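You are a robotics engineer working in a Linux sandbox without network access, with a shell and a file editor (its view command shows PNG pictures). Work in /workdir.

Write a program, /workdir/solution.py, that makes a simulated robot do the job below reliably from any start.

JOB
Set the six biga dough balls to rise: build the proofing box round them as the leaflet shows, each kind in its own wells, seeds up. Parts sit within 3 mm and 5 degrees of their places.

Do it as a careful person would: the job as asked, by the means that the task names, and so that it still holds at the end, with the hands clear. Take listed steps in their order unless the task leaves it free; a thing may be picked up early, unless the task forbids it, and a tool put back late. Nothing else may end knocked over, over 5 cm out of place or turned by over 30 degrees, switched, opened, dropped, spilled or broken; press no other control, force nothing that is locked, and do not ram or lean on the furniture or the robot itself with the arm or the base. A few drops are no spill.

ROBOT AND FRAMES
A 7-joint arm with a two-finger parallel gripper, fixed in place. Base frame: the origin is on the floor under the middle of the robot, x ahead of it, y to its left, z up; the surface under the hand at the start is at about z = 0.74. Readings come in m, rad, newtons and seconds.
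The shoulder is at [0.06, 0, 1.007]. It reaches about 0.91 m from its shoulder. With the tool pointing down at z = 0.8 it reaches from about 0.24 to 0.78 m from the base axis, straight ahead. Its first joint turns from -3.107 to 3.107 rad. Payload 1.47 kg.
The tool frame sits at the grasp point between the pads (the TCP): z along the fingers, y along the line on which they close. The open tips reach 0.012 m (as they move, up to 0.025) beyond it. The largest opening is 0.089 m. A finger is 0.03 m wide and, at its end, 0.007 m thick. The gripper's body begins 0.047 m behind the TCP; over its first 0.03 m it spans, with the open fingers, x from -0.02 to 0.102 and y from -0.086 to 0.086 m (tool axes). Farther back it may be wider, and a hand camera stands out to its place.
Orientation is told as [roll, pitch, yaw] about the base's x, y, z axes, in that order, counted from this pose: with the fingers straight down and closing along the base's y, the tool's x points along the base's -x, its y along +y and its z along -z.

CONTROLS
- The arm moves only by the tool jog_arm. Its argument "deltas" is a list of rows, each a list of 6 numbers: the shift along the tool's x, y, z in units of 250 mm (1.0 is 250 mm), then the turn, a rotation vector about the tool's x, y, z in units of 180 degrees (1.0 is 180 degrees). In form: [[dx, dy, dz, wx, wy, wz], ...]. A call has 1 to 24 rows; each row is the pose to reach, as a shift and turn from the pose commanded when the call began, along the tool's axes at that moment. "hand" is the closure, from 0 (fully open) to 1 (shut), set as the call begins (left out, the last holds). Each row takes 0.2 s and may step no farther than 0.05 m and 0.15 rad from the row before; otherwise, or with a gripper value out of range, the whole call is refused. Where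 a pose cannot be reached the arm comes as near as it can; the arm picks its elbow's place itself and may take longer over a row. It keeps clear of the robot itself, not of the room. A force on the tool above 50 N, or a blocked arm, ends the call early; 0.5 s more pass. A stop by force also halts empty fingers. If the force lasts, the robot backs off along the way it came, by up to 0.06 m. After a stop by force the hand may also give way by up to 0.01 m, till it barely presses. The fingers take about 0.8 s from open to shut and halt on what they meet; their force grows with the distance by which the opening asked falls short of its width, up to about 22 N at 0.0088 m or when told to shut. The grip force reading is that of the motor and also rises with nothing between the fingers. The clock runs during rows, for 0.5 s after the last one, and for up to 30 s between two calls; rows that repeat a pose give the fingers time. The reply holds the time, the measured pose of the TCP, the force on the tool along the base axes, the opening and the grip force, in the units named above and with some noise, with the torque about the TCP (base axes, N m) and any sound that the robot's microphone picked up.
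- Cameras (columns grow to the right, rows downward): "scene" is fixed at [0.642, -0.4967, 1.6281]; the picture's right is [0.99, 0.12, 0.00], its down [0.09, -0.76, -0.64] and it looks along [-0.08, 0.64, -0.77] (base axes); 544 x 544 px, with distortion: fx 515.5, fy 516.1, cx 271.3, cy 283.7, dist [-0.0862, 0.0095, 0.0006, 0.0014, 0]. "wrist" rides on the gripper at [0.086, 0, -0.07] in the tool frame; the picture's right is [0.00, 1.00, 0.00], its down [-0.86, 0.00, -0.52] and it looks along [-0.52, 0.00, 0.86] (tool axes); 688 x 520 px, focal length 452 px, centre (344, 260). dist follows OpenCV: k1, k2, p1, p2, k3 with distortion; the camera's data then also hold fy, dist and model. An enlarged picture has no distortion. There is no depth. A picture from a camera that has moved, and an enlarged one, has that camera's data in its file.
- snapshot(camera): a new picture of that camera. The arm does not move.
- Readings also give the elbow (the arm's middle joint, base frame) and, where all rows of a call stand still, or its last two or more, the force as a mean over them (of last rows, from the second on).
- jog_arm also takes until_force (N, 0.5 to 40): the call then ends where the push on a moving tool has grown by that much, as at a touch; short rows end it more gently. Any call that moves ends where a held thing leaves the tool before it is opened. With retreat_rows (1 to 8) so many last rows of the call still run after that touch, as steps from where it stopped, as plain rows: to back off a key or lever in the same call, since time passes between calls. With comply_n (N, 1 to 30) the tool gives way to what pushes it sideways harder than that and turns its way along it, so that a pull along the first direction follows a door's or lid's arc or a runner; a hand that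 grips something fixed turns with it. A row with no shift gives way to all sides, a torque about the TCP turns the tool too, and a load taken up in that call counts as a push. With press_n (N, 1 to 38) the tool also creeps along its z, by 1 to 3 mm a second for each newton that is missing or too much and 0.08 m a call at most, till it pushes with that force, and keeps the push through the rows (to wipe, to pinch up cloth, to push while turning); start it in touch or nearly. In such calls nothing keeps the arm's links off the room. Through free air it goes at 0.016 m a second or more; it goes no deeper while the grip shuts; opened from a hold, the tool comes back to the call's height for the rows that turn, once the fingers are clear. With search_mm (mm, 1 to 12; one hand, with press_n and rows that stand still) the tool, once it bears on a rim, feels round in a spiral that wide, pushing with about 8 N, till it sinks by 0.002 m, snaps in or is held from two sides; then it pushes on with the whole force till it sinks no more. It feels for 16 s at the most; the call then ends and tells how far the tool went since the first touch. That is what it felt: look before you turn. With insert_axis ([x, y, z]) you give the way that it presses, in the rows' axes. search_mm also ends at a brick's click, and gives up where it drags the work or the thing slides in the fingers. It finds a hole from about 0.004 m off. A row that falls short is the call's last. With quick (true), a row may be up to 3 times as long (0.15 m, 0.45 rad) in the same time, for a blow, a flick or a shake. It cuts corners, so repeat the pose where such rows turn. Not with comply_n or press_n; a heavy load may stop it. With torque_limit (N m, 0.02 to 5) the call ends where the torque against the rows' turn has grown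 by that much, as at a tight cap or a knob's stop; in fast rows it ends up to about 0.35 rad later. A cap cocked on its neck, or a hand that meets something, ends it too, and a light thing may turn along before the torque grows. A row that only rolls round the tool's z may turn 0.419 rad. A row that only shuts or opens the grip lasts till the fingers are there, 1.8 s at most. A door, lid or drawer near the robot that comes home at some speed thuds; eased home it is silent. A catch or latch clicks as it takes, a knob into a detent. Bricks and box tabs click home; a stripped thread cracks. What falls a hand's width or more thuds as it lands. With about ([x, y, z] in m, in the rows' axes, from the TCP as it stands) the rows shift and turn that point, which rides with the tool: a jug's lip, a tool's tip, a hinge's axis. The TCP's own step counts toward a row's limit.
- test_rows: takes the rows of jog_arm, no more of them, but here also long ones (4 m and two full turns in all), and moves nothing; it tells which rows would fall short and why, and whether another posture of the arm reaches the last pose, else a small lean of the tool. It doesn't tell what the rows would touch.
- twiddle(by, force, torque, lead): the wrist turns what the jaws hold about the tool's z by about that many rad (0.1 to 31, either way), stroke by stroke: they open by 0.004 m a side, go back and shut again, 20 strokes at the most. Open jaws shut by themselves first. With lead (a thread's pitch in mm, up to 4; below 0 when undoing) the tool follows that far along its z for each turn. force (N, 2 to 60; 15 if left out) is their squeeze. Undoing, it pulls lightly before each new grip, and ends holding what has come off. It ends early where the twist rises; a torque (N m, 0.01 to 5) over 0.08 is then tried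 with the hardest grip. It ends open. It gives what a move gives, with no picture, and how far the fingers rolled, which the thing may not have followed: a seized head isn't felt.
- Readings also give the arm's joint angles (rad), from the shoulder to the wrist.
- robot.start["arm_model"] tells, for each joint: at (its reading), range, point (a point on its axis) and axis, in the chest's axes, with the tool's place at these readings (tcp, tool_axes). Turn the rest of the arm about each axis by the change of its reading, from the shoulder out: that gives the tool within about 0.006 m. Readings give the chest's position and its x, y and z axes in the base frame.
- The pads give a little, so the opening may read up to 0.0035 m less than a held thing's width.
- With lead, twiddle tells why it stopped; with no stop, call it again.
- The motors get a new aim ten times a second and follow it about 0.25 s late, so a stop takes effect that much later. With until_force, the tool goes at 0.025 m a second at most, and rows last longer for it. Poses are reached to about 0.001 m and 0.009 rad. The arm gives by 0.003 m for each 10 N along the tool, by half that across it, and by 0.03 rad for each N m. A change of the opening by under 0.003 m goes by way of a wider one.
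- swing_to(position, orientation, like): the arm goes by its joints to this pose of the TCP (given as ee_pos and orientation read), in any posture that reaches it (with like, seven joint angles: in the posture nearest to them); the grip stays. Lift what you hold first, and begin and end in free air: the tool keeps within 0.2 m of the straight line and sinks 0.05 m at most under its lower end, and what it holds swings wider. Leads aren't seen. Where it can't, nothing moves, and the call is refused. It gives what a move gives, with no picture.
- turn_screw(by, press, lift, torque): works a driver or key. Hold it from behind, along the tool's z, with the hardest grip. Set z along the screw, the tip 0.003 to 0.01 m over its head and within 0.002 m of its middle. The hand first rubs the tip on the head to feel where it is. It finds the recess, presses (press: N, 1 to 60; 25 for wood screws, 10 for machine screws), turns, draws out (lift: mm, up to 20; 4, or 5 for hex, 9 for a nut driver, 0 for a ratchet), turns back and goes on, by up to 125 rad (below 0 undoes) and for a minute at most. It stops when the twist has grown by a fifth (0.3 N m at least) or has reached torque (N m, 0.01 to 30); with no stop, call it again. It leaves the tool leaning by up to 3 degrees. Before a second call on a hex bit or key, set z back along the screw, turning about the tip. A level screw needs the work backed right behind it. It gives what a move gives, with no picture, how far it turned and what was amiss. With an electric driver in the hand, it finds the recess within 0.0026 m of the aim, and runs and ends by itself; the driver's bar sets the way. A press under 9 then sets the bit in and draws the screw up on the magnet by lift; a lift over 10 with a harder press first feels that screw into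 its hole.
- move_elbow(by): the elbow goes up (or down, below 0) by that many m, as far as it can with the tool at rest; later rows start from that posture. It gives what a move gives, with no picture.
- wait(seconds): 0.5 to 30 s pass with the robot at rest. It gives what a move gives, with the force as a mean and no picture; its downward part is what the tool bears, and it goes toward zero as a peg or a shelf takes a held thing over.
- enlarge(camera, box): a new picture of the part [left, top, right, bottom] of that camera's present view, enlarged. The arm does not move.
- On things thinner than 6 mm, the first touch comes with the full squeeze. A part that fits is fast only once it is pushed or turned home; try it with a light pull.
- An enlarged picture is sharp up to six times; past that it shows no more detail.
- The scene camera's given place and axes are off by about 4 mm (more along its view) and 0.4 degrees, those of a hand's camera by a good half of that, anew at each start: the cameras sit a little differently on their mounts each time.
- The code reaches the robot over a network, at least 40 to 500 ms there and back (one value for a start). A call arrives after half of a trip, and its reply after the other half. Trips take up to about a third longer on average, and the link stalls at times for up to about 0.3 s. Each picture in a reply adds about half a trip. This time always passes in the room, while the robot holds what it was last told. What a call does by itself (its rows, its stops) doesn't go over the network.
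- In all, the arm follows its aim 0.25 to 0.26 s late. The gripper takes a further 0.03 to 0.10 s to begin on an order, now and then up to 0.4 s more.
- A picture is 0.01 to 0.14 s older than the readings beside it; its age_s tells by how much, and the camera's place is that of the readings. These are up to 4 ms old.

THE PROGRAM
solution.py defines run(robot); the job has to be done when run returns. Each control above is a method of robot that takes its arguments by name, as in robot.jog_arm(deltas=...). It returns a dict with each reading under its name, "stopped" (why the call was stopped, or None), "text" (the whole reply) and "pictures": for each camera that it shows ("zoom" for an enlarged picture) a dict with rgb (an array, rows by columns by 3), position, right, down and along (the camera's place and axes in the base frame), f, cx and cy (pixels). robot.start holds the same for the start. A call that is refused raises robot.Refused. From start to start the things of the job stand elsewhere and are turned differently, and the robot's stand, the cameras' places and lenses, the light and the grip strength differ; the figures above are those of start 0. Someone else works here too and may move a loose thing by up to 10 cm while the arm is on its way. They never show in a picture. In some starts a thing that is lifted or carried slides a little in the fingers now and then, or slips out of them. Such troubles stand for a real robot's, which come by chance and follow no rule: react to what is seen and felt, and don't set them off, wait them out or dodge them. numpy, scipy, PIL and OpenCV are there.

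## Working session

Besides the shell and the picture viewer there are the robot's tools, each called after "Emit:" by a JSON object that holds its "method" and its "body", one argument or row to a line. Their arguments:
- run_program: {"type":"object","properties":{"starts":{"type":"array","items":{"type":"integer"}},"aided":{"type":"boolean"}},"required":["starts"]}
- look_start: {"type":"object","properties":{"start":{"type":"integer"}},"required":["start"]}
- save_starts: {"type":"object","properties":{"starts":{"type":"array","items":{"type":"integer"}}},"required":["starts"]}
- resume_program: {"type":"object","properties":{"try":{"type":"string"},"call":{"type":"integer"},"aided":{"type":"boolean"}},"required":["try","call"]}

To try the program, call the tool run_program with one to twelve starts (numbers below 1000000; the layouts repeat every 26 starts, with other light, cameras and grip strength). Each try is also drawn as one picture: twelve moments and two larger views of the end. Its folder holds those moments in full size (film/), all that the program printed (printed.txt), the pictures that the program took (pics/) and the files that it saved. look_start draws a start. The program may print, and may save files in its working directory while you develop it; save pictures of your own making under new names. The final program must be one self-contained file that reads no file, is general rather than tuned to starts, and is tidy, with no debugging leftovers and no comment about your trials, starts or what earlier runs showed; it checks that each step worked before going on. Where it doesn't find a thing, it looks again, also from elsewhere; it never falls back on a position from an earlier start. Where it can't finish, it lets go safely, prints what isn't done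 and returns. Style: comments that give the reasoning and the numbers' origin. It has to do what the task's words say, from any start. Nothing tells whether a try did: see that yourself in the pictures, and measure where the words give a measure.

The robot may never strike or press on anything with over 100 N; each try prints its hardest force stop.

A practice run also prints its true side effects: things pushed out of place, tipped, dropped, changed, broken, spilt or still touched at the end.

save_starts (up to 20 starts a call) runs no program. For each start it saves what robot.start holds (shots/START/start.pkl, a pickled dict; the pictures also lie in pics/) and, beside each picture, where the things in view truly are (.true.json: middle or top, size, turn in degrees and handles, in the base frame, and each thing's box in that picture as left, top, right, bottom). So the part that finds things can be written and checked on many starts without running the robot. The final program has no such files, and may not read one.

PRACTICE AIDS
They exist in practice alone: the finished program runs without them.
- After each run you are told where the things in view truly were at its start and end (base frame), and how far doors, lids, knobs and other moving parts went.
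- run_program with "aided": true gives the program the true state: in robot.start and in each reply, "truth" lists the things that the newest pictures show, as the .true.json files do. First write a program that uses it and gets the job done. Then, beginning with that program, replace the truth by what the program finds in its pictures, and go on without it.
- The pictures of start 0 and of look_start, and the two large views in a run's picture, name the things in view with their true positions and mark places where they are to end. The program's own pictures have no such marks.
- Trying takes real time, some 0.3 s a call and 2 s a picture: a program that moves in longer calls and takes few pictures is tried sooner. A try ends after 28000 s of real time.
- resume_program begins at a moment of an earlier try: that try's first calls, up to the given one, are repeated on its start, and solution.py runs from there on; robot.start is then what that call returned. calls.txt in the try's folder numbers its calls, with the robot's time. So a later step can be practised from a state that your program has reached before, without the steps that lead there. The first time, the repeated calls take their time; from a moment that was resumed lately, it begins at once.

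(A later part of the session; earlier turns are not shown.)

```bash
cd /workdir; cat dev/src/10_geom.py dev/src/20_arm.py dev/src/30_shapes.py dev/src/40_parts.py
```

```text
import itertools
from collections import namedtuple

import cv2
import numpy as np
from scipy.spatial import ConvexHull, KDTree
from scipy.spatial.transform import Rotation

MM = 1e-3
DEG = np.pi / 180
UP = np.array([0.0, 0.0, 1.0])
TABLE = 0.74                              # height of the table, from the robot's data sheet
FINGERS_DOWN = np.diag([-1.0, 1.0, -1.0])  # the tool's axes at orientation [0, 0, 0]


class Trouble(Exception):
    """A step did not work; the message says what was seen or felt."""


# --------------------------------------------------------------------------------------
# Poses are 4 x 4 matrices
# --------------------------------------------------------------------------------------

def turn(vector):
    return cv2.Rodrigues(np.asarray(vector, float))[0]


def turn_vector(matrix):
    return Rotation.from_matrix(matrix[:3, :3]).as_rotvec()


def pose(position=(0, 0, 0), axes=np.eye(3)):
    result = np.eye(4)
    result[:3, :3], result[:3, 3] = axes, position
    return result


def level(x, y, z, yaw=0.0):
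    return pose((x, y, z), turn(UP * yaw))


def inverse(p):
    return pose(-p[:3, :3].T @ p[:3, 3], p[:3, :3].T)


def apply(p, points):
    return np.asarray(points) @ p[:3, :3].T + p[:3, 3]


def shifted(p, by):
    return pose(p[:3, 3] + by, p[:3, :3])


def raised(p, by):
    return shifted(p, UP * by)


def at_height(p, z):
    return raised(p, z - p[2, 3])


def wrap(angle, period=2 * np.pi):
    return (angle + period / 2) % period - period / 2


def yaw_of(p):
    """Heading of a pose, taken from its y axis, which stays level when a tool is pitched."""
    return np.arctan2(-p[0, 1], p[1, 1])


def tilt_of(p):
    return np.arccos(np.clip(p[2, 2], -1, 1))


def distance(a, b):
    return np.linalg.norm(a[:3, 3] - b[:3, 3])


def tool_axes(yaw, pitch=0.0):
    """Fingers down, camera looking towards yaw. Pitch raises the camera over the fingers."""
    return turn(UP * yaw) @ turn((0, pitch, 0)) @ FINGERS_DOWN


def unit(v):
    return v / np.maximum(np.linalg.norm(v, axis=-1, keepdims=True), 1e-12)


# --------------------------------------------------------------------------------------
# The arm
# --------------------------------------------------------------------------------------

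FULL_GAP = 0.0888
SHIFT_STEP, TURN_STEP = 1 * MM, 0.009     # how finely the arm can be moved (data sheet)


def whole_steps(values, step):
    """Rounds to whole steps, a little towards zero so that noise causes no hunting."""
    return np.sign(values) * np.floor(np.abs(values) / step + 0.42) * step


def tip_depth(gap):
    """How far the finger tips stand beyond the TCP. The fingers swing on links, so the
    depth follows a circle through 12 mm (open) and 25 mm (nearly shut)."""
    return 0.0253 - 0.053 + np.sqrt(0.053 ** 2 - (gap / 2 - 0.0093) ** 2)


def tool_pose(reading):
    angles = Rotation.from_euler("xyz", reading["orientation"])
    return pose(reading["ee_pos"], angles.as_matrix() @ FINGERS_DOWN)


class Arm:
    """Moves the tool to poses given in the base frame."""

    def __init__(self, robot):
        self.robot = robot
        self.reading = robot.start
        self.aim = self.tool               # the pose last commanded; jog rows count from it
        self.asked_gap = self.gap
        self.knocks = 0                    # how often the robot has stopped at a hard push
        model = robot.start["arm_model"]
        chest = pose(robot.start["chest position"], np.transpose(robot.start["chest axes"]))
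        self.rest = np.array(model["at"])
        self.rest_tool = pose(apply(chest, model["tcp"]), self.tool[:3, :3])
        self.pivots = apply(chest, model["point"])
        self.axes = unit(np.array(model["axis"]) @ chest[:3, :3].T)
        self.limits = np.array(model["range"])

    @property
    def tool(self):
        return tool_pose(self.reading)

    @property
    def gap(self):
        return self.reading["finger_gap"]

    @property
    def joints(self):
        return np.array(self.reading["joint angles"])

    def bearing(self, point):
        """Direction and distance of a point from the shoulder, seen from above."""
        d = np.asarray(point)[:2] - self.pivots[0, :2]
        return np.arctan2(d[1], d[0]), np.hypot(*d)

    def forward(self, joints):
        """The tool's pose and the 6 x 7 Jacobian at these joint angles."""
        link, axes, pivots = np.eye(4), np.empty((7, 3)), np.empty((7, 3))
        for k, change in enumerate(joints - self.rest):
            axes[k], pivots[k] = link[:3, :3] @ self.axes[k], apply(link, self.pivots[k])
            r = turn(self.axes[k] * change)
            link = link @ pose(self.pivots[k] - r @ self.pivots[k], r)
        tool = link @ self.rest_tool
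        return tool, np.vstack([np.cross(axes, tool[:3, 3] - pivots).T, axes.T])

    def posture(self, goal, spare=0.1):
        """Joint angles for a pose with the elbow straight up, or None.

        The joints must have spare (rad) to their ends, to the stretched arm (joint 4 at 0.4)
        and to the straight wrist (joint 6 at 0), so that small corrections remain possible."""
        wrist = goal[:3, 3] - 0.25 * goal[:3, 2]
        if np.linalg.norm(wrist - self.pivots[0]) > 0.76:
            return None
        heading, _ = self.bearing(wrist)
        q = np.array([heading, 0.4, 0, 1.6, 0, 1.2, wrap(heading - yaw_of(goal) - np.pi)])
        free = [0, 1, 3, 4, 5, 6]
        for _ in range(20):
            tool, jacobian = self.forward(q)
            error = np.r_[goal[:3, 3] - tool[:3, 3], turn_vector(goal @ inverse(tool))]
            if np.abs(error).max() < 3e-4:
                q[6] = wrap(q[6])
                margins = np.r_[q - self.limits[:, 0], self.limits[:, 1] - q,
                                (q[3] - 0.4) / 2, q[5] / 1.5]
                return q if margins.min() > spare else None
            j = jacobian[:, free]
            step = np.linalg.solve(j.T @ j + 1e-5 * np.eye(6), j.T @ error)
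            q[free] += step * min(1, 0.5 / np.abs(step).max())
        return None

    def within_reach(self, goal):
        """The pose, leaning outward (or inward, if near) by as much as the arm needs to get there."""
        heading, radius = self.bearing(goal[:3, 3])
        for lean in np.arange(0, 25, 3) * DEG * np.sign(radius - 0.4):
            leaning = pose(goal[:3, 3], turn(turn(UP * heading) @ (0, -lean, 0)) @ goal[:3, :3])
            if self.posture(leaning, 0.2) is not None:
                return leaning
        return goal

    def read(self, reply):
        self.reading = reply
        self.knocks += "passed its limit" in (reply["stopped"] or "")

    def jog(self, poses, **options):
        """Runs through the poses; returns why the robot stopped early, or None."""
        for first in range(0, len(poses), 20):
            part = poses[first:first + 20]
            local = [inverse(self.aim) @ p for p in part]
            rows = [np.r_[p[:3, 3] / 0.25, turn_vector(p) / np.pi].tolist() for p in local]
            self.read(self.robot.jog_arm(deltas=rows, **options))
            start, self.aim = self.aim, part[-1]
            miss = inverse(self.aim) @ self.tool
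            astray = np.linalg.norm(miss[:3, 3]) > 6 * MM or np.linalg.norm(turn_vector(miss)) > 0.05
            if self.reading["stopped"] or astray:
                # After a touch the robot aims at how far it got along its way; after any
                # other stop, at where it stands.
                way = unit(self.aim[:3, 3] - start[:3, 3])
                got = shifted(start, way * (way @ (self.tool - start)[:3, 3]))
                self.aim = got if "row's line" in self.reading["text"] else self.tool
                return self.reading["stopped"] or "the arm fell short"
        return None

    @staticmethod
    def line(start, goal, step=0.04, spin=None):
        """Poses along the straight way to the goal, eased at both ends.

        spin is the turn about the vertical, where the short way round is not wanted."""
        spin = wrap(yaw_of(goal) - yaw_of(start)) if spin is None else spin
        lean = turn_vector(turn(-UP * spin) @ goal[:3, :3] @ start[:3, :3].T)
        rows = max(distance(start, goal) / step, (abs(spin) + np.linalg.norm(lean)) / 0.14)
        speeds = np.ones(max(int(np.ceil(rows)), 1))
        if len(speeds) > 2:
            speeds = np.r_[0.5, speeds[1:], 0.5]
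        return [pose(start[:3, 3] + s * (goal[:3, 3] - start[:3, 3]),
                     turn(UP * spin * s) @ turn(lean * s) @ start[:3, :3])
                for s in np.cumsum(speeds) / speeds.sum()]

    def move(self, *corners, step=0.04, spin=None):
        """Straight moves through free air. Each corner's row is repeated, so that the arm
        comes to rest there and does not cut it."""
        stop = self.jog([p for start, goal in zip((self.aim, *corners), corners)
                         for p in self.line(start, goal, step, spin) + [goal]])
        if stop:
            raise Trouble(f"a move ended early ({stop})")

    def settle(self, goal, point=(0, 0, 0)):
        """Brings a point that rides with the tool, and the tool's axes, as near to goal as the
        drives allow. They move in whole steps, so the aim is changed by whole steps too."""
        for _ in range(3):
            spin = whole_steps(turn_vector(goal @ inverse(self.tool)), TURN_STEP)
            turned = pose(self.tool[:3, 3], turn(spin) @ self.tool[:3, :3])
            shift = whole_steps(apply(goal, point) - apply(turned, point), SHIFT_STEP)
            note("settle", (apply(goal, point) - apply(self.tool, point)) / MM, turn_vector(goal @ inverse(self.tool)) / MM)
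            if not (spin.any() or shift[:2].any() or abs(shift[2]) > SHIFT_STEP):
                break
            self.move(pose(self.aim[:3, 3] + shift, turn(spin) @ self.aim[:3, :3]))

    def feel(self):
        """The mean force and torque on the tool at rest."""
        self.jog([self.aim] * 3)
        return np.r_[self.reading["force"], self.reading["moment"]]

    def spin_to(self, goal):
        """The turn about the vertical that keeps the last joint inside its range."""
        q = self.posture(goal)
        if q is None:
            raise Trouble("a pose is out of reach")
        short = wrap(yaw_of(goal) - yaw_of(self.aim))
        swept = self.bearing(goal[:3, 3])[0] - self.bearing(self.aim[:3, 3])[0]
        wanted = swept - (q[6] - self.joints[6])
        return wanted + wrap(short - wanted)

    def swing(self, goal):
        """A move by the joints, which also brings the elbow back up."""
        q = self.posture(goal)
        if q is None:
            raise Trouble("a pose is out of reach")
        angles = Rotation.from_matrix(goal[:3, :3] @ FINGERS_DOWN).as_euler("xyz")
        self.read(self.robot.swing_to(position=goal[:3, 3].tolist(), orientation=angles.tolist(),
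                                      like=q.tolist()))
        self.aim = goal
        if self.reading["stopped"] or distance(self.tool, goal) > 4 * MM:
            self.aim = self.tool
            raise Trouble(f"a swing ended early ({self.reading['stopped']})")

    def set_gap(self, gap):
        self.asked_gap = max(gap, 0)
        self.jog([self.aim], hand=float(np.clip(1 - gap / FULL_GAP, 0, 1)))


# --------------------------------------------------------------------------------------
# Shapes
# --------------------------------------------------------------------------------------

def along(a, b, spacing):
    """Evenly spaced points between a and b, half a space in from the ends."""
    count = max(int(round(np.linalg.norm(b - a) / spacing)), 1)
    return a + ((np.arange(count) + 0.5) / count)[:, None] * (b - a)


class Solid:
    """A convex body, with points along its edges from which its outline is chosen."""

    def __init__(self, corners):
        self.corners = np.asarray(corners, float)
        hull = ConvexHull(self.corners)
        self.faces = self.corners[hull.simplices]
        self.planes = np.unique(hull.equations.round(7), axis=0)
        self.middle = self.corners.mean(0)
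        self.radius = np.linalg.norm(self.corners - self.middle, axis=1).max()
        rows = []
        for face, neighbours in enumerate(hull.neighbors):
            for k, other in enumerate(neighbours):
                n1, n2 = hull.equations[[face, other], :3]
                if other > face and n1 @ n2 < 0.99999:
                    a, b = np.delete(self.faces[face], k, axis=0)
                    rows += [(p, unit(b - a), n1, n2) for p in along(a, b, 1.5 * MM)]
        self.edges = np.array(rows)

    def outline(self, eye):
        """Rows of (point, tangent, outward direction) on the outline seen from eye."""
        point, tangent, n1, n2 = self.edges.transpose(1, 0, 2)
        sight = eye - point
        rim = (np.sum(n1 * sight, 1) > 0) != (np.sum(n2 * sight, 1) > 0)
        return np.stack([point, tangent, n1 + n2], 1)[rim]

    def entry(self, eye, points):
        """Where the rays from eye to the points enter: 1 at the point, inf for a miss."""
        rays, result = points - eye, np.full(len(points), np.inf)
        near = np.linalg.norm(np.cross(unit(rays), self.middle - eye), axis=1) < self.radius
        height = self.planes[:, :3] @ eye + self.planes[:, 3]
        rate = rays[near] @ self.planes[:, :3].T
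        t = -height / np.where(np.abs(rate) < 1e-12, 1e-12, rate)
        enter = np.where(rate <= -1e-12, t, 0).max(1)
        leave = np.where(rate > -1e-12, t, np.inf).min(1)
        result[near] = np.where(enter < leave, enter, np.inf)
        return result

    def surface(self, spacing):
        """Points all over the surface."""
        points = []
        for a, b, c in self.faces:
            n = int(max(np.linalg.norm([b - a, c - a, c - b], axis=1)) / spacing) + 1
            i, j = np.triu_indices(n + 1)
            points.append(a + np.outer(i / n, b - a) + np.outer(1 - j / n, c - a))
        points = np.vstack(points)
        return points[np.unique((points / spacing).round(), axis=0, return_index=True)[1]]


def block(x, y, z, bevel=0.0):
    """A box from three (low, high) pairs in mm."""
    corners = np.array(list(itertools.product(x, y, z)), float)
    inward = bevel * np.sign(corners.mean(0) - corners)
    return Solid(np.vstack([corners + inward * (1 - axis) for axis in np.eye(3)]) * MM)


def lathe(profile, sides=32, x=0.0, y=0.0):
    """A round body from (radius, height) pairs in mm."""
    return Solid(np.array([(*p, z) for r, z in profile for p in circle(r, x, y, sides)]) * MM)


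def marked(corners, z, sign=1, closed=True):
    """Edge points of a level polygon (mm). With sign 1 the polygon's left side, its inside
    when it runs anticlockwise, is the brighter one."""
    corners = np.array([(x, y, z) for x, y in corners]) * MM
    ends = np.roll(corners, -1, 0) if closed else corners[1:]
    return np.array([(p, unit(b - a), sign * np.cross(unit(b - a), UP))
                     for a, b in zip(corners, ends) for p in along(a, b, 1.5 * MM)])


def circle(radius, x=0.0, y=0.0, sides=48):
    angles = np.arange(sides) * 2 * np.pi / sides
    return np.c_[x + radius * np.cos(angles), y + radius * np.sin(angles)]


GREY, BLUE = (0.33, 0.33, 0.33), (-1, 0, 1)


def coloured(rows, colour):
    return np.concatenate([rows, np.broadcast_to(colour, (len(rows), 1, 3))], 1)


class Shape:
    """What a part looks like and how much room it takes.

    solids give its outline (with outlined, only so many of them); colour is the mix of R, G
    and B that is higher on the part than beside it (0: any change of colour is an edge). marks
    are further edges of that colour, shades those between bright and dark. rough tells how
    exact the edges are (mm); bulk takes up room but is not seen."""

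    def __init__(self, solids, colour, marks=(), shades=(), outlined=None, bulk=(), rough=0.2,
                 spacing=3):
        self.solids, self.outlined = solids, solids[:outlined]
        self.colour, self.rough = colour, rough * MM
        self.marks = np.vstack([np.zeros((0, 4, 3))] + [coloured(rows, colour) for rows in marks]
                               + [coloured(rows, GREY) for rows in shades])
        self.cloud = np.vstack([s.surface(spacing * MM) for s in [*solids, *bulk]])
        self.box = np.array([self.cloud.min(0), self.cloud.max(0)])
        self.corners = np.array(list(itertools.product(*self.box.T)))
        self.middle, self.radius = self.box.mean(0), np.linalg.norm(self.box[1] - self.box[0]) / 2

    def entry(self, eye, points):
        if not (unit(points - eye) @ (self.middle - eye) + 1e-9).clip(0).max(initial=0) ** 2 \
                > np.sum(np.square(self.middle - eye)) - self.radius ** 2:
            return np.full(len(points), np.inf)         # all rays pass far from the part
        return np.min([s.entry(eye, points) for s in self.solids], axis=0)

    def edges(self, eye):
        """Rows of (point, tangent, outward direction, colour) on the edges that can be seen
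        from eye, all in the part's own frame."""
        rows = self.marks
        if self.outlined:
            outline = np.vstack([s.outline(eye) for s in self.outlined])
            point, tangent, outward = outline.transpose(1, 0, 2)
            side = unit(np.cross(tangent, point - eye))
            side *= np.sign(np.sum(side * outward, 1))[:, None]
            # An outline counts only where the part does not go on beside it.
            alone = np.isinf(np.minimum(self.entry(eye, point + 0.3 * MM * side),
                                        self.entry(eye, point + 1.5 * MM * side)))
            rows = np.vstack([rows, coloured(np.stack([point, tangent, side], 1)[alone], self.colour)])
        reach = np.linalg.norm(rows[:, 0] - eye, axis=1)
        return rows[(1 - self.entry(eye, rows[:, 0])) * reach < 1.0 * MM]


# Sizes in mm, measured on the parts with the hand's camera. Each part's origin is the
# middle of its underside, with x along its length.
CORNERS = ((1, 1), (-1, 1), (-1, -1), (1, -1))
PLATE_TOP, POST_TOP, LID_TOP = 20.0, 118.0, 123.0


def mirrored(x, y):
    """A rectangle of the first quadrant, repeated in all four."""
    return [(sx * np.array(x), sy * np.array(y)) for sx, sy in CORNERS]


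def make_base():
    """Plate and posts. Each post has two slots between thin lips."""
    tops = (mirrored((109.5, 123), (79.5, 93))
            + mirrored((102.5, 109.5), (79.5, 82.3)) + mirrored((102.5, 109.5), (88.7, 93))
            + mirrored((109.5, 112.3), (72.5, 79.5)) + mirrored((118.7, 123), (72.5, 79.5)))
    solids = [block((-123.2, 123.2), (-93.2, 93.2), (0, PLATE_TOP), 1.3)]
    solids += [block(x, y, (PLATE_TOP, POST_TOP)) for x, y in tops]
    rim = [(102.5, 93), (102.5, 88.7), (109.5, 88.7), (109.5, 82.3), (102.5, 82.3),
           (102.5, 79.5), (109.5, 79.5), (109.5, 72.5), (112.3, 72.5), (112.3, 79.5),
           (118.7, 79.5), (118.7, 72.5), (123, 72.5), (123, 93)]
    marks = [marked(np.array(rim) * (sx, sy), POST_TOP, sx * sy) for sx, sy in CORNERS]
    seat = [(84.5, 38.5), (101, 38.5), (101, 61.5), (84.5, 61.5), (84.5, 57.7), (97, 57.7),
            (97, 42.3), (84.5, 42.3)]
    corner = [(61, 12), (65, 12), (65, 32), (45, 32), (45, 28), (61, 28)]
    for (rim, top), (sx, sy) in itertools.product(((seat, 29.7), (corner, 25.7)), CORNERS):
        marks.append(marked(np.array(rim) * (sx, sy), top, sx * sy))
    return Shape(solids, (0.5, 0, 0.5), marks, outlined=1)


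def make_pan():
    """A floor, a thin wall, and a ring round each well. The metal mirrors the room, so only
    the flat tops of wall and rings, which are always bright, are used as edges."""
    solids = [block((-101, 101), (-71, 71), (0, 3))]
    for s in (1, -1):
        solids += [block((-100, 100), (s * 71, s * 73), (0, 23.7)),
                   block((s * 101, s * 103), (-70, 70), (0, 23.7))]
    marks = []
    for out, sign in ((2.1, 1), (-0.1, -1)):
        for s in (1, -1):
            marks += [marked(s * np.array([(88, 71 + out), (-88, 71 + out)]), 23.7, sign, False),
                      marked(s * np.array([(101 + out, -58), (101 + out, 58)]), 23.7, sign, False)]
    for x, y in itertools.product((-WELL_X, 0, WELL_X), (-WELL_Y, WELL_Y)):
        solids.append(lathe([(28, 3), (28, 8.4)], 12, x, y))
        marks += [marked(circle(27.9, x, y), 8.4), marked(circle(25.9, x, y), 8.4, -1)]
    return Shape(solids, GREY, marks, outlined=0)


def make_pane(length):
    """The blue bars along the top and the sides; the glass between them can hardly be seen.

    Seen from above, only the lower ends and the dark seams between the bars tell where the
    pane is lengthwise. They are short, so they are counted several times."""
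    x, y = length / 2, (-2.5, 2.5)
    bars = [block((-x, x), y, (86, 98)), block((-x, 12 - x), y, (0, 98)), block((x - 12, x), y, (0, 98))]
    ends = [marked([(s * x, -2), (s * x, 2)], 0, s, False) for s in (1, -1)]
    seams = [marked([(at + 0.2 * s, -2), (at + 0.2 * s, 2)], 98, -s, False)
             for at in (x - 12, 12 - x) for s in (1, -1)]
    return Shape(bars, BLUE, 6 * ends, 3 * seams, bulk=[block((-x, x), (-1, 1), (0, 98))])


def make_lid():
    """The blue frame, with a bevel down to the glass, and the knob's pale top with its hole.
    A lip 9 mm deep under the frame drops into the box."""
    rings = [(np.array(CORNERS) * (x, y), z) for x, y, z in
             ((123.2, 93.1, 9), (123.2, 93.1, 13.75), (105, 75, 13.75), (103.4, 73.4, 13))]
    bars = [Solid(np.array([(*ring[k + j], z) for j in (-1, 0) for ring, z in rings]) * MM)
            for k in range(4)]
    knob = [marked(circle(17.1), KNOB_TOP), marked(circle(3.25), KNOB_TOP - 2, -1)]
    return Shape(bars, BLUE, shades=3 * knob, rough=0.4,
                 bulk=[block((-109, 109), (-79, 79), (0, 13)), lathe([(17.2, 13), (17.2, KNOB_TOP)])])


WELL_X, WELL_Y, WELL_FLOOR, PAN_LEVEL, KNOB_TOP = 64.2, 33.0, 4.0, 40.0, 37.4
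BASE, PAN, LID = make_base(), make_pan(), make_lid()
LONG_PANE, SHORT_PANE = make_pane(217), make_pane(157)
TILE = Shape([block((-60, 60), (-27, 27), (0, 17), 0.9)], (1, -1, 0), rough=0.3)
RAIL = Shape([block((-96, 96), (-7, 7), (0, 20), 0.6)], (1, 0, -1))
BALL = Shape([lathe([(15, 0), (21.4, 3.7), (24, 7.7), (24.7, 13.7), (24.7, 19.7), (23, 23.7),
                     (20.1, 27.7), (17.5, 30.7), (11, 33.8), (1, 35.5)], 48)], 0, rough=0.6)
THERMOMETER = Shape([lathe([(0.9, 0), (2.5, 2.3), (2.5, 58.5)], 16),
                     lathe([(19.6, 58.5), (21, 60), (21, 70.5), (19.2, 71.8)], 48)],
                    0, shades=[marked(circle(19.1), 71.8)])
THERMOMETER_HEAD = np.array([0, 0, 65]) * MM
BLOCK = Shape([block((-24, 24), (-24, 24), (0, 65))], (1, -1, 0))
RACK = Shape([block((-58, 58), (-76, 76), (0, 32))], (1, 0, -1), rough=1.5)
BOARD = Shape([block((-120, 120), (-77.5, 77.5), (0, 12))], (1, -1, 0))
LEAFLET = Shape([Solid(np.array([(x, y, z) for x in (-210, 210)
                                 for y, z in ((-96, 0), (38, 265), (96, 0))]) * MM)],
                (1, -1, 1), spacing=8)
```

```bash
cd /workdir; cat dev/src/65_find.py dev/src/70_cell.py
```

```text
# --------------------------------------------------------------------------------------
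# Finding things
# --------------------------------------------------------------------------------------

CELL = 4 * MM               # the grid of the maps that show the table from above


def likeness(view, tint, scale):
    """From 0 to 1, how well each pixel fits a tint; scale is in pixels per metre."""
    hues, specks = view.hues - view.lens.cast, 0
    if tint[2] != ANY:
        grey = view.log[..., 1]
        specks = blurred(np.minimum(grey - despeckled(grey, SPECK * scale), 0.3), 3 * MM * scale)
        hues = blurred(hues, 2 * MM * scale)
    match = np.prod([np.clip(np.minimum(value - low, high - value) / 0.04 + 0.5, 0, 1)
                     * np.ones_like(view.free, np.float32)
                     for value, (low, high) in zip((hues[..., 0], hues[..., 1], specks), tint)], 0)
    # Floured dough is the brightest thing on the table; where it is overexposed, it has no hue.
    return np.maximum(match, (view.rgb.max(2) > 248) & (tint is DOUGHY))


class Overhead:
    """A part of the table as seen from straight above, pieced together from views."""

    def __init__(self, views, outline):
        """outline holds points on the table; things are looked for within their hull."""
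        self.views, self.corner = views, outline.min(0) - 0.1
        self.size = tuple(int(side / CELL) for side in outline.max(0) + 0.1 - self.corner)
        self.within = self.region(outline)

    def region(self, outline):
        mask = np.zeros(self.size[::-1], np.uint8)
        return cv2.fillConvexPoly(mask, cv2.convexHull(self.cells(outline)), 1)

    def cells(self, points):
        return ((points[..., :2] - self.corner) / CELL).round().astype(np.int32)

    def place(self, column, row):
        return self.corner + CELL * np.array([column, row]).T

    def bare_table(self):
        """Points at which the views show the table's green; stray green elsewhere is left out."""
        green = cv2.erode(np.uint8(self.map(GREEN, TABLE) > 0.2), np.ones((3, 3), np.uint8))
        _, patch = cv2.connectedComponents(cv2.dilate(green, np.ones((21, 21), np.uint8)))
        if not green.any():
            raise Trouble("the table is not seen")
        return self.place(*np.nonzero(green & (patch == np.bincount(patch[green > 0]).argmax()))[::-1])

    def map(self, tint, z, known=()):
        """+0.5 where the views show the tint at height z, -0.5 where not, 0 where unseen.

        Pixels that show a known thing count against the tint, but only a little, as that
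        thing may be hiding the one looked for."""
        total = 0
        cells = np.array([[CELL, 0, self.corner[0]], [0, CELL, self.corner[1]], [0, 0, z], [0, 0, 1]])
        for view in self.views:
            taken = view.cover([*known, *view.load])
            match = likeness(view, tint, view.focal[0] / (view.eye[2] - z)) * (1 - taken) - 0.5
            weight = view.free * (1 - np.float32(0.8) * taken)
            lens = np.vstack([np.c_[np.diag(view.focal), view.centre], (0, 0, 1)])
            total += cv2.warpPerspective(np.dstack([match * weight, weight]).astype(np.float32),
                                         lens @ inverse(view.camera)[:3] @ cells, self.size,
                                         flags=cv2.INTER_LINEAR | cv2.WARP_INVERSE_MAP)
        return total[..., 0] / np.maximum(total[..., 1], 0.2)

    def sightings(self, kind, z, known, most, within):
        """(score, pose) where the kind's footprint has its tint and the surroundings do not."""
        tinted = self.map(kind.tint, z + kind.face, known)
        radius = np.hypot(*kind.shape.corners.T[:2]).max()
        half = int(radius / CELL) + 5
        yaws = np.arange(0, 2 * np.pi / len(kind.turns), max(2 * CELL / radius, 4 * DEG))
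        scores = []
        for yaw in yaws:
            inside = np.zeros((2 * half + 1,) * 2, np.uint8)
            for solid in kind.shape.solids:
                flat = apply(level(0, 0, 0, yaw), solid.corners)[:, :2] / CELL + half
                cv2.fillConvexPoly(inside, cv2.convexHull((16 * flat).astype(np.int32)), 1, shift=4)
            around = cv2.dilate(inside, np.ones((7, 7), np.uint8)) - inside
            if kind is K_THERMOMETER:       # lying down, its head fills only the middle
                inside = cv2.erode(inside, np.ones((5, 5), np.uint8))
            kernel = np.float32(inside / inside.sum() - around / around.sum())
            scores.append(cv2.filter2D(tinted, -1, kernel, borderType=cv2.BORDER_CONSTANT))
        best, which, found = np.max(scores, 0) * within, np.argmax(scores, 0), []
        while len(found) < most and best.max() > 0.1:
            row, column = np.unravel_index(best.argmax(), best.shape)
            found.append((best.max(), level(*self.place(column, row), z, yaws[which[row, column]])))
            span = np.maximum(0.9 * kind.shape.box[1, :2], 0.02)
            spent = apply(found[-1][1], [(*span * c, 0) for c in CORNERS])
            cv2.fillConvexPoly(best, self.cells(spent), 0)
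        return found

    def identify(self, kind, known, count, riders=(), box=None):
        """The poses of up to count things of a kind, the surest first.

        known lists the (shape, pose) of other things, riders those of what sits in this one,
        in its own frame. With box, the base's pose, it is also looked for in the box."""
        carrier = {BALL: BOARD, THERMOMETER: BLOCK}.get(kind.shape)
        areas = [(z, self.within, [p for p in known if p[0] is not carrier]) for z in kind.levels]
        if box is not None and kind.floor:
            areas.append((kind.floor, self.region(apply(box, BASE.corners)),
                          [p for p in known if p[0] is kind.shape]))
        spare = 10 if kind is FLOURED else 2        # flour and steel have the same tint
        matches = []
        for z, within, masks in areas:
            for tinted, where in self.sightings(kind, z, masks, count + spare, within):
                hiding = known + [(shape, where @ seat) for shape, seat in riders]
                matches.append((tinted, pin_down(kind, where, self.views, hiding)))
        found = []
        for tinted, match in sorted(matches, key=lambda m: -m[0] - 2 * m[1].support):
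            note("   cand", kind.name, tinted, match.support, match.where[:3, 3] / MM)
            if match.support > kind.proof(match.where) \
                    and all(distance(match.where, w) > 0.03 for w in found):
                found.append(match.where)
        return found[:count]


def thermometer_rests(x, y, z=TABLE):
    """The ways in which the thermometer can lie on a surface with its head over a point: on
    its rim and its stem's tip, on its rim alone, and on its face."""
    for tilt, height, headings in ((72, 22, 24), (90, 21, 24), (180, 6.5, 1)):
        for k in range(headings):
            axes = turn(UP * 2 * np.pi * k / headings) @ turn((0, tilt * DEG, 0))
            yield pose(np.array([x, y, z + height * MM]) - axes @ THERMOMETER_HEAD, axes)


def lies_over(where):
    """Whether a thing lies on its side, rather than standing on either end."""
    return abs(where[2, 2]) < 0.8


def locate_thermometer(where, views, hiding):
    """The height of its head tells whether it lies on the table or the lid, or stands in its block."""
    x, y, z = apply(where, THERMOMETER_HEAD)
    rests = thermometer_rests(x, y, TABLE if z < TABLE + 0.1 else TABLE + LID_TOP * MM)
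    if 0.05 < z - TABLE < 0.1:
        rests, hiding = [level(x, y, TABLE + 6.5 * MM)], hiding + [(BLOCK, level(x, y, TABLE))]
    tried = [search(THERMOMETER, rest, views[-3:], (14 * MM, 14 * MM, 0), hiding, finest=2 * MM)
             for rest in rests]
    fits = [fit(THERMOMETER, t.where, views, np.r_[3, 3, 2, lies_over(t.where) * np.r_[40, 40, 150]] * MM,
                3 * MM, hiding, pose(apply(t.where, THERMOMETER_HEAD)))
            for t in sorted(tried, key=lambda t: -t.support)[:6]]
    return max(fits, key=lambda f: f.support)


def pin_down(kind, where, views, hiding):
    """Matches a kind's edges to the views, from a sighting that may be a centimetre off."""
    views = [view for view in views if view.shows(apply(where, kind.shape.corners)).mean() > 0.2]
    if not views:
        return Fit(where, 0, 0)
    if kind.shape is BALL:
        return locate_ball(where, views, (14 * MM, 14 * MM, 6 * MM), hiding)
    if kind is K_THERMOMETER:
        return locate_thermometer(where, views, hiding)
    # What has fallen into the box may lie across its ridges.
    slack = kind.rest_slack * (2, 2, 1, 0, 0, 1) + in_box(where) * np.array([0, 0, 5, 100, 100, 0]) * MM
    if kind is K_LEAFLET and where[:2, 1] @ where[:2, 3] < 0:       # it faces the robot
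        where = where @ level(0, 0, 0, np.pi)
    if kind in PANES or kind is K_LEAFLET:
        # These stand tall, so their tint hardly tells where they end.
        where, spans = level(*where[:3, 3], yaw_of(where)), (0.04 if kind in PANES else 0.12, 0.004, 0)
        for reach in (10 * MM,) if kind in PANES else (40 * MM, 15 * MM):
            where = fit(kind.shape, where, views, slack * (0, 1, 0, 0, 0, 1), reach, hiding, where).where
        where = search(kind.shape, where, views, spans, hiding, where[:3, :3], 2 * MM).where
    for reach in np.array((12, 8, 4) if in_box(where) else (5, 3) if kind in PANES else (12, 4)) * MM:
        found = fit(kind.shape, where, views, slack, reach, hiding, level(*where[:3, 3], yaw_of(where)))
        where = found.where
    return found


# --------------------------------------------------------------------------------------
# Getting about without touching anything
# --------------------------------------------------------------------------------------

CAMERA_AT = np.array([0.086, 0, -0.07])    # the hand's camera in the tool frame
CAMERA_LEAN = 31.1 * DEG                   # between its line of sight and the fingers
OVERHEAD = 15 * MM                         # room kept over the tallest part on the way


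def looking_at(target, reach, yaw, pitch=CAMERA_LEAN):
    """The tool's pose that puts target in the middle of the picture."""
    axes = tool_axes(yaw, pitch)
    sight = axes @ np.array([-np.sin(CAMERA_LEAN), 0, np.cos(CAMERA_LEAN)])
    return pose(np.asarray(target) - reach * sight - axes @ CAMERA_AT, axes)


def backed(tool, by):
    return shifted(tool, -by * tool[:3, 2])


def lean_of(tool):
    return np.arccos(np.clip(-tool[2, 2], -1, 1))


def box_corners(boxes):
    pick = np.array(list(itertools.product((0, 1), repeat=3)))
    return boxes[:, pick, (0, 1, 2)].reshape(-1, 3)


def box_distance(points, boxes):
    """The least distance between any point and any box."""
    outside = np.maximum(boxes[:, :1] - points, points - boxes[:, 1:])
    return np.sqrt(np.square(np.maximum(outside, 0)).sum(2).min(initial=1.0))


class Cell:
    """The arm, its camera, and what is known to stand on the table."""

    def __init__(self, robot):
        self.robot, self.arm, self.lens = robot, Arm(robot), Lens()
        self.things = [Thing(kind) for kind in KINDS for _ in range(kind.count)]
        self.held = self.in_hand = None     # the thing held, and its pose in the tool frame
        self.table = np.zeros((0, 2))       # points at which the table has been seen bare
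        self.walls = np.zeros((0, 3))       # each row times (x, y, 1) is the distance from one

    def picture(self):
        view = View({**self.arm.reading, **self.robot.snapshot(camera="wrist")}, "wrist", self.lens)
        if self.held:
            view.load = [(self.held.kind.shape, view.tool @ self.in_hand)]
        return view

    def others(self, thing):
        return [t for t in self.things if t is not thing and t is not self.held]

    def obstacles(self, besides=None, near=None):
        cloud = np.vstack([np.zeros((0, 3))] + [t.cloud for t in self.others(besides)])
        return cloud if near is None else cloud[np.hypot(*(cloud - near[:3, 3]).T[:2]) < 0.35]

    def from_walls(self, points):
        return (points[:, :2] @ self.walls[:, :2].T + self.walls[:, 2]).min(1, initial=1.0)

    def room(self, tool, gap, cloud, laden=False):
        """How far the hand, and what it holds if laden, is from table, walls and cloud."""
        boxes = hand_boxes(gap)
        corners = apply(tool, box_corners(boxes))
        near = ((cloud > corners.min(0) - 0.03) & (cloud < corners.max(0) + 0.03)).all(1)
        least = min(corners[:, 2].min() - TABLE, self.from_walls(corners).min(),
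                    box_distance(apply(inverse(tool), cloud[near]), boxes))
        if laden and self.held:
            shape, where = self.held.kind.shape, tool @ self.in_hand
            least = min(least, self.from_walls(apply(where, shape.corners)).min(),
                        box_distance(apply(inverse(where), cloud), shape.box[None]))
        return least

    def ceiling(self):
        """The height above which there is nothing but the leaflet."""
        tops = [(t.kind.shape.corners @ t.where[2, :3]).max() + t.where[2, 3] for t in self.things
                if t.kind is not K_LEAFLET and t is not self.held]
        return max(tops + [TABLE + POST_TOP * MM]) + OVERHEAD

    def aloft(self, tool, gap, laden):
        """The pose from which the hand can travel: over a load, or back along the fingers."""
        corners = box_corners(hand_boxes(gap))
        if laden and self.held:
            corners = np.vstack([corners, apply(self.in_hand, self.held.kind.shape.corners)])
        short = max(self.ceiling() - apply(tool, corners)[:, 2].min(), 0)
        aside = np.zeros(2) if laden and self.held else tool[:2, 2] / tool[2, 2]
        way = np.r_[aside / max(np.linalg.norm(aside) / 0.7, 1), 1]
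        return self.arm.within_reach(shifted(tool, short * way)) if short else tool

    def goes_straight(self, start, goal):
        """Large parts are carried level and in a line; the joints' own way is surer otherwise."""
        return self.held is not None and max(lean_of(start), lean_of(goal)) < 10 * DEG

    def leg(self, start, goal):
        """Poses on the way from start to goal."""
        first, last = self.arm.posture(start), self.arm.posture(goal)
        if last is None:
            return None
        first = self.arm.joints if first is None else first
        shares = np.linspace(0, 1, int(np.abs(last - first).max() / 0.15) + 6)[1:-1]
        poses = [self.arm.forward(first + s * (last - first))[0] for s in shares]
        if self.goes_straight(start, goal):
            for s, p in zip(shares, poses):
                p[:3, 3] = start[:3, 3] + s * (goal[:3, 3] - start[:3, 3])
        return poses

    def rise(self):
        up = self.aloft(self.arm.aim, self.arm.gap, True)
        if distance(up, self.arm.aim) > 2 * MM:
            self.arm.move(up, step=0.025)

    def travel(self, goal):
        """Goes to a pose aloft: directly, or by a point higher up and nearer to the robot."""
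        self.rise()
        start, cloud = self.arm.aim, self.obstacles()
        (a, _), (b, _) = self.arm.bearing(start[:3, 3]), self.arm.bearing(goal[:3, 3])
        routes = [[goal]] + [[raised(start, up), raised(goal, up), goal] for up in (0.03, 0.07)]
        for radius, up, p in itertools.product((0.45, 0.36), (0.04, 0.12), (goal, start)):
            z = max(start[2, 3], goal[2, 3]) + up
            via = pose(self.arm.pivots[0] * (1, 1, 0) + turn(UP * (a + b) / 2) @ (radius, 0, z),
                       tool_axes(yaw_of(p)))
            routes.append([via, goal])
        for route in routes:
            legs = [self.leg(*ends) for ends in zip([start] + route, route)]
            if all(leg is not None and all(self.room(p, self.arm.gap, cloud, True) > 10 * MM
                                           for p in leg) for leg in legs):
                for leg, p in zip(legs, route):
                    try:
                        if self.goes_straight(self.arm.aim, p):
                            self.arm.move(p, spin=self.arm.spin_to(p))
                        else:
                            self.arm.swing(p)
                    except self.robot.Refused:      # the robot found no way of its own
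                        note("REFUSED", self.arm.joints, self.arm.posture(p))
                        self.arm.move(*leg, p)
                return
        raise Trouble("no free way for the hand")

    def look_at(self, target, reach, heading=None, pitch=CAMERA_LEAN):
        """Takes a picture of target, as nearly from the wanted side and slant as there is room."""
        arm, cloud = self.arm, self.obstacles()
        self.rise()
        if not self.held and arm.asked_gap < FULL_GAP - 3 * MM:
            arm.set_gap(FULL_GAP)
        heading = yaw_of(arm.aim) if heading is None else heading
        tips = np.arange(-3, 2) * 0.25
        if self.held and self.held.kind.shape.radius > 0.06:
            pitch, tips = 0, (0, 0.12, -0.12)       # a large part would twist out of a tilted hand
        changes = sorted(itertools.product(np.arange(-8, 8) * np.pi / 8, tips),
                         key=lambda c: abs(c[0]) + 3 * abs(c[1]))
        for turned, tipped in changes:
            tool = looking_at(target, reach, heading + turned, pitch + tipped)
            tool = raised(tool, self.aloft(tool, arm.gap, True)[2, 3] - tool[2, 3])
            if arm.posture(tool) is not None and self.room(tool, arm.gap, cloud, True) > 25 * MM:
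                self.travel(tool)
                return self.picture()
        raise Trouble("no place to look from")
```

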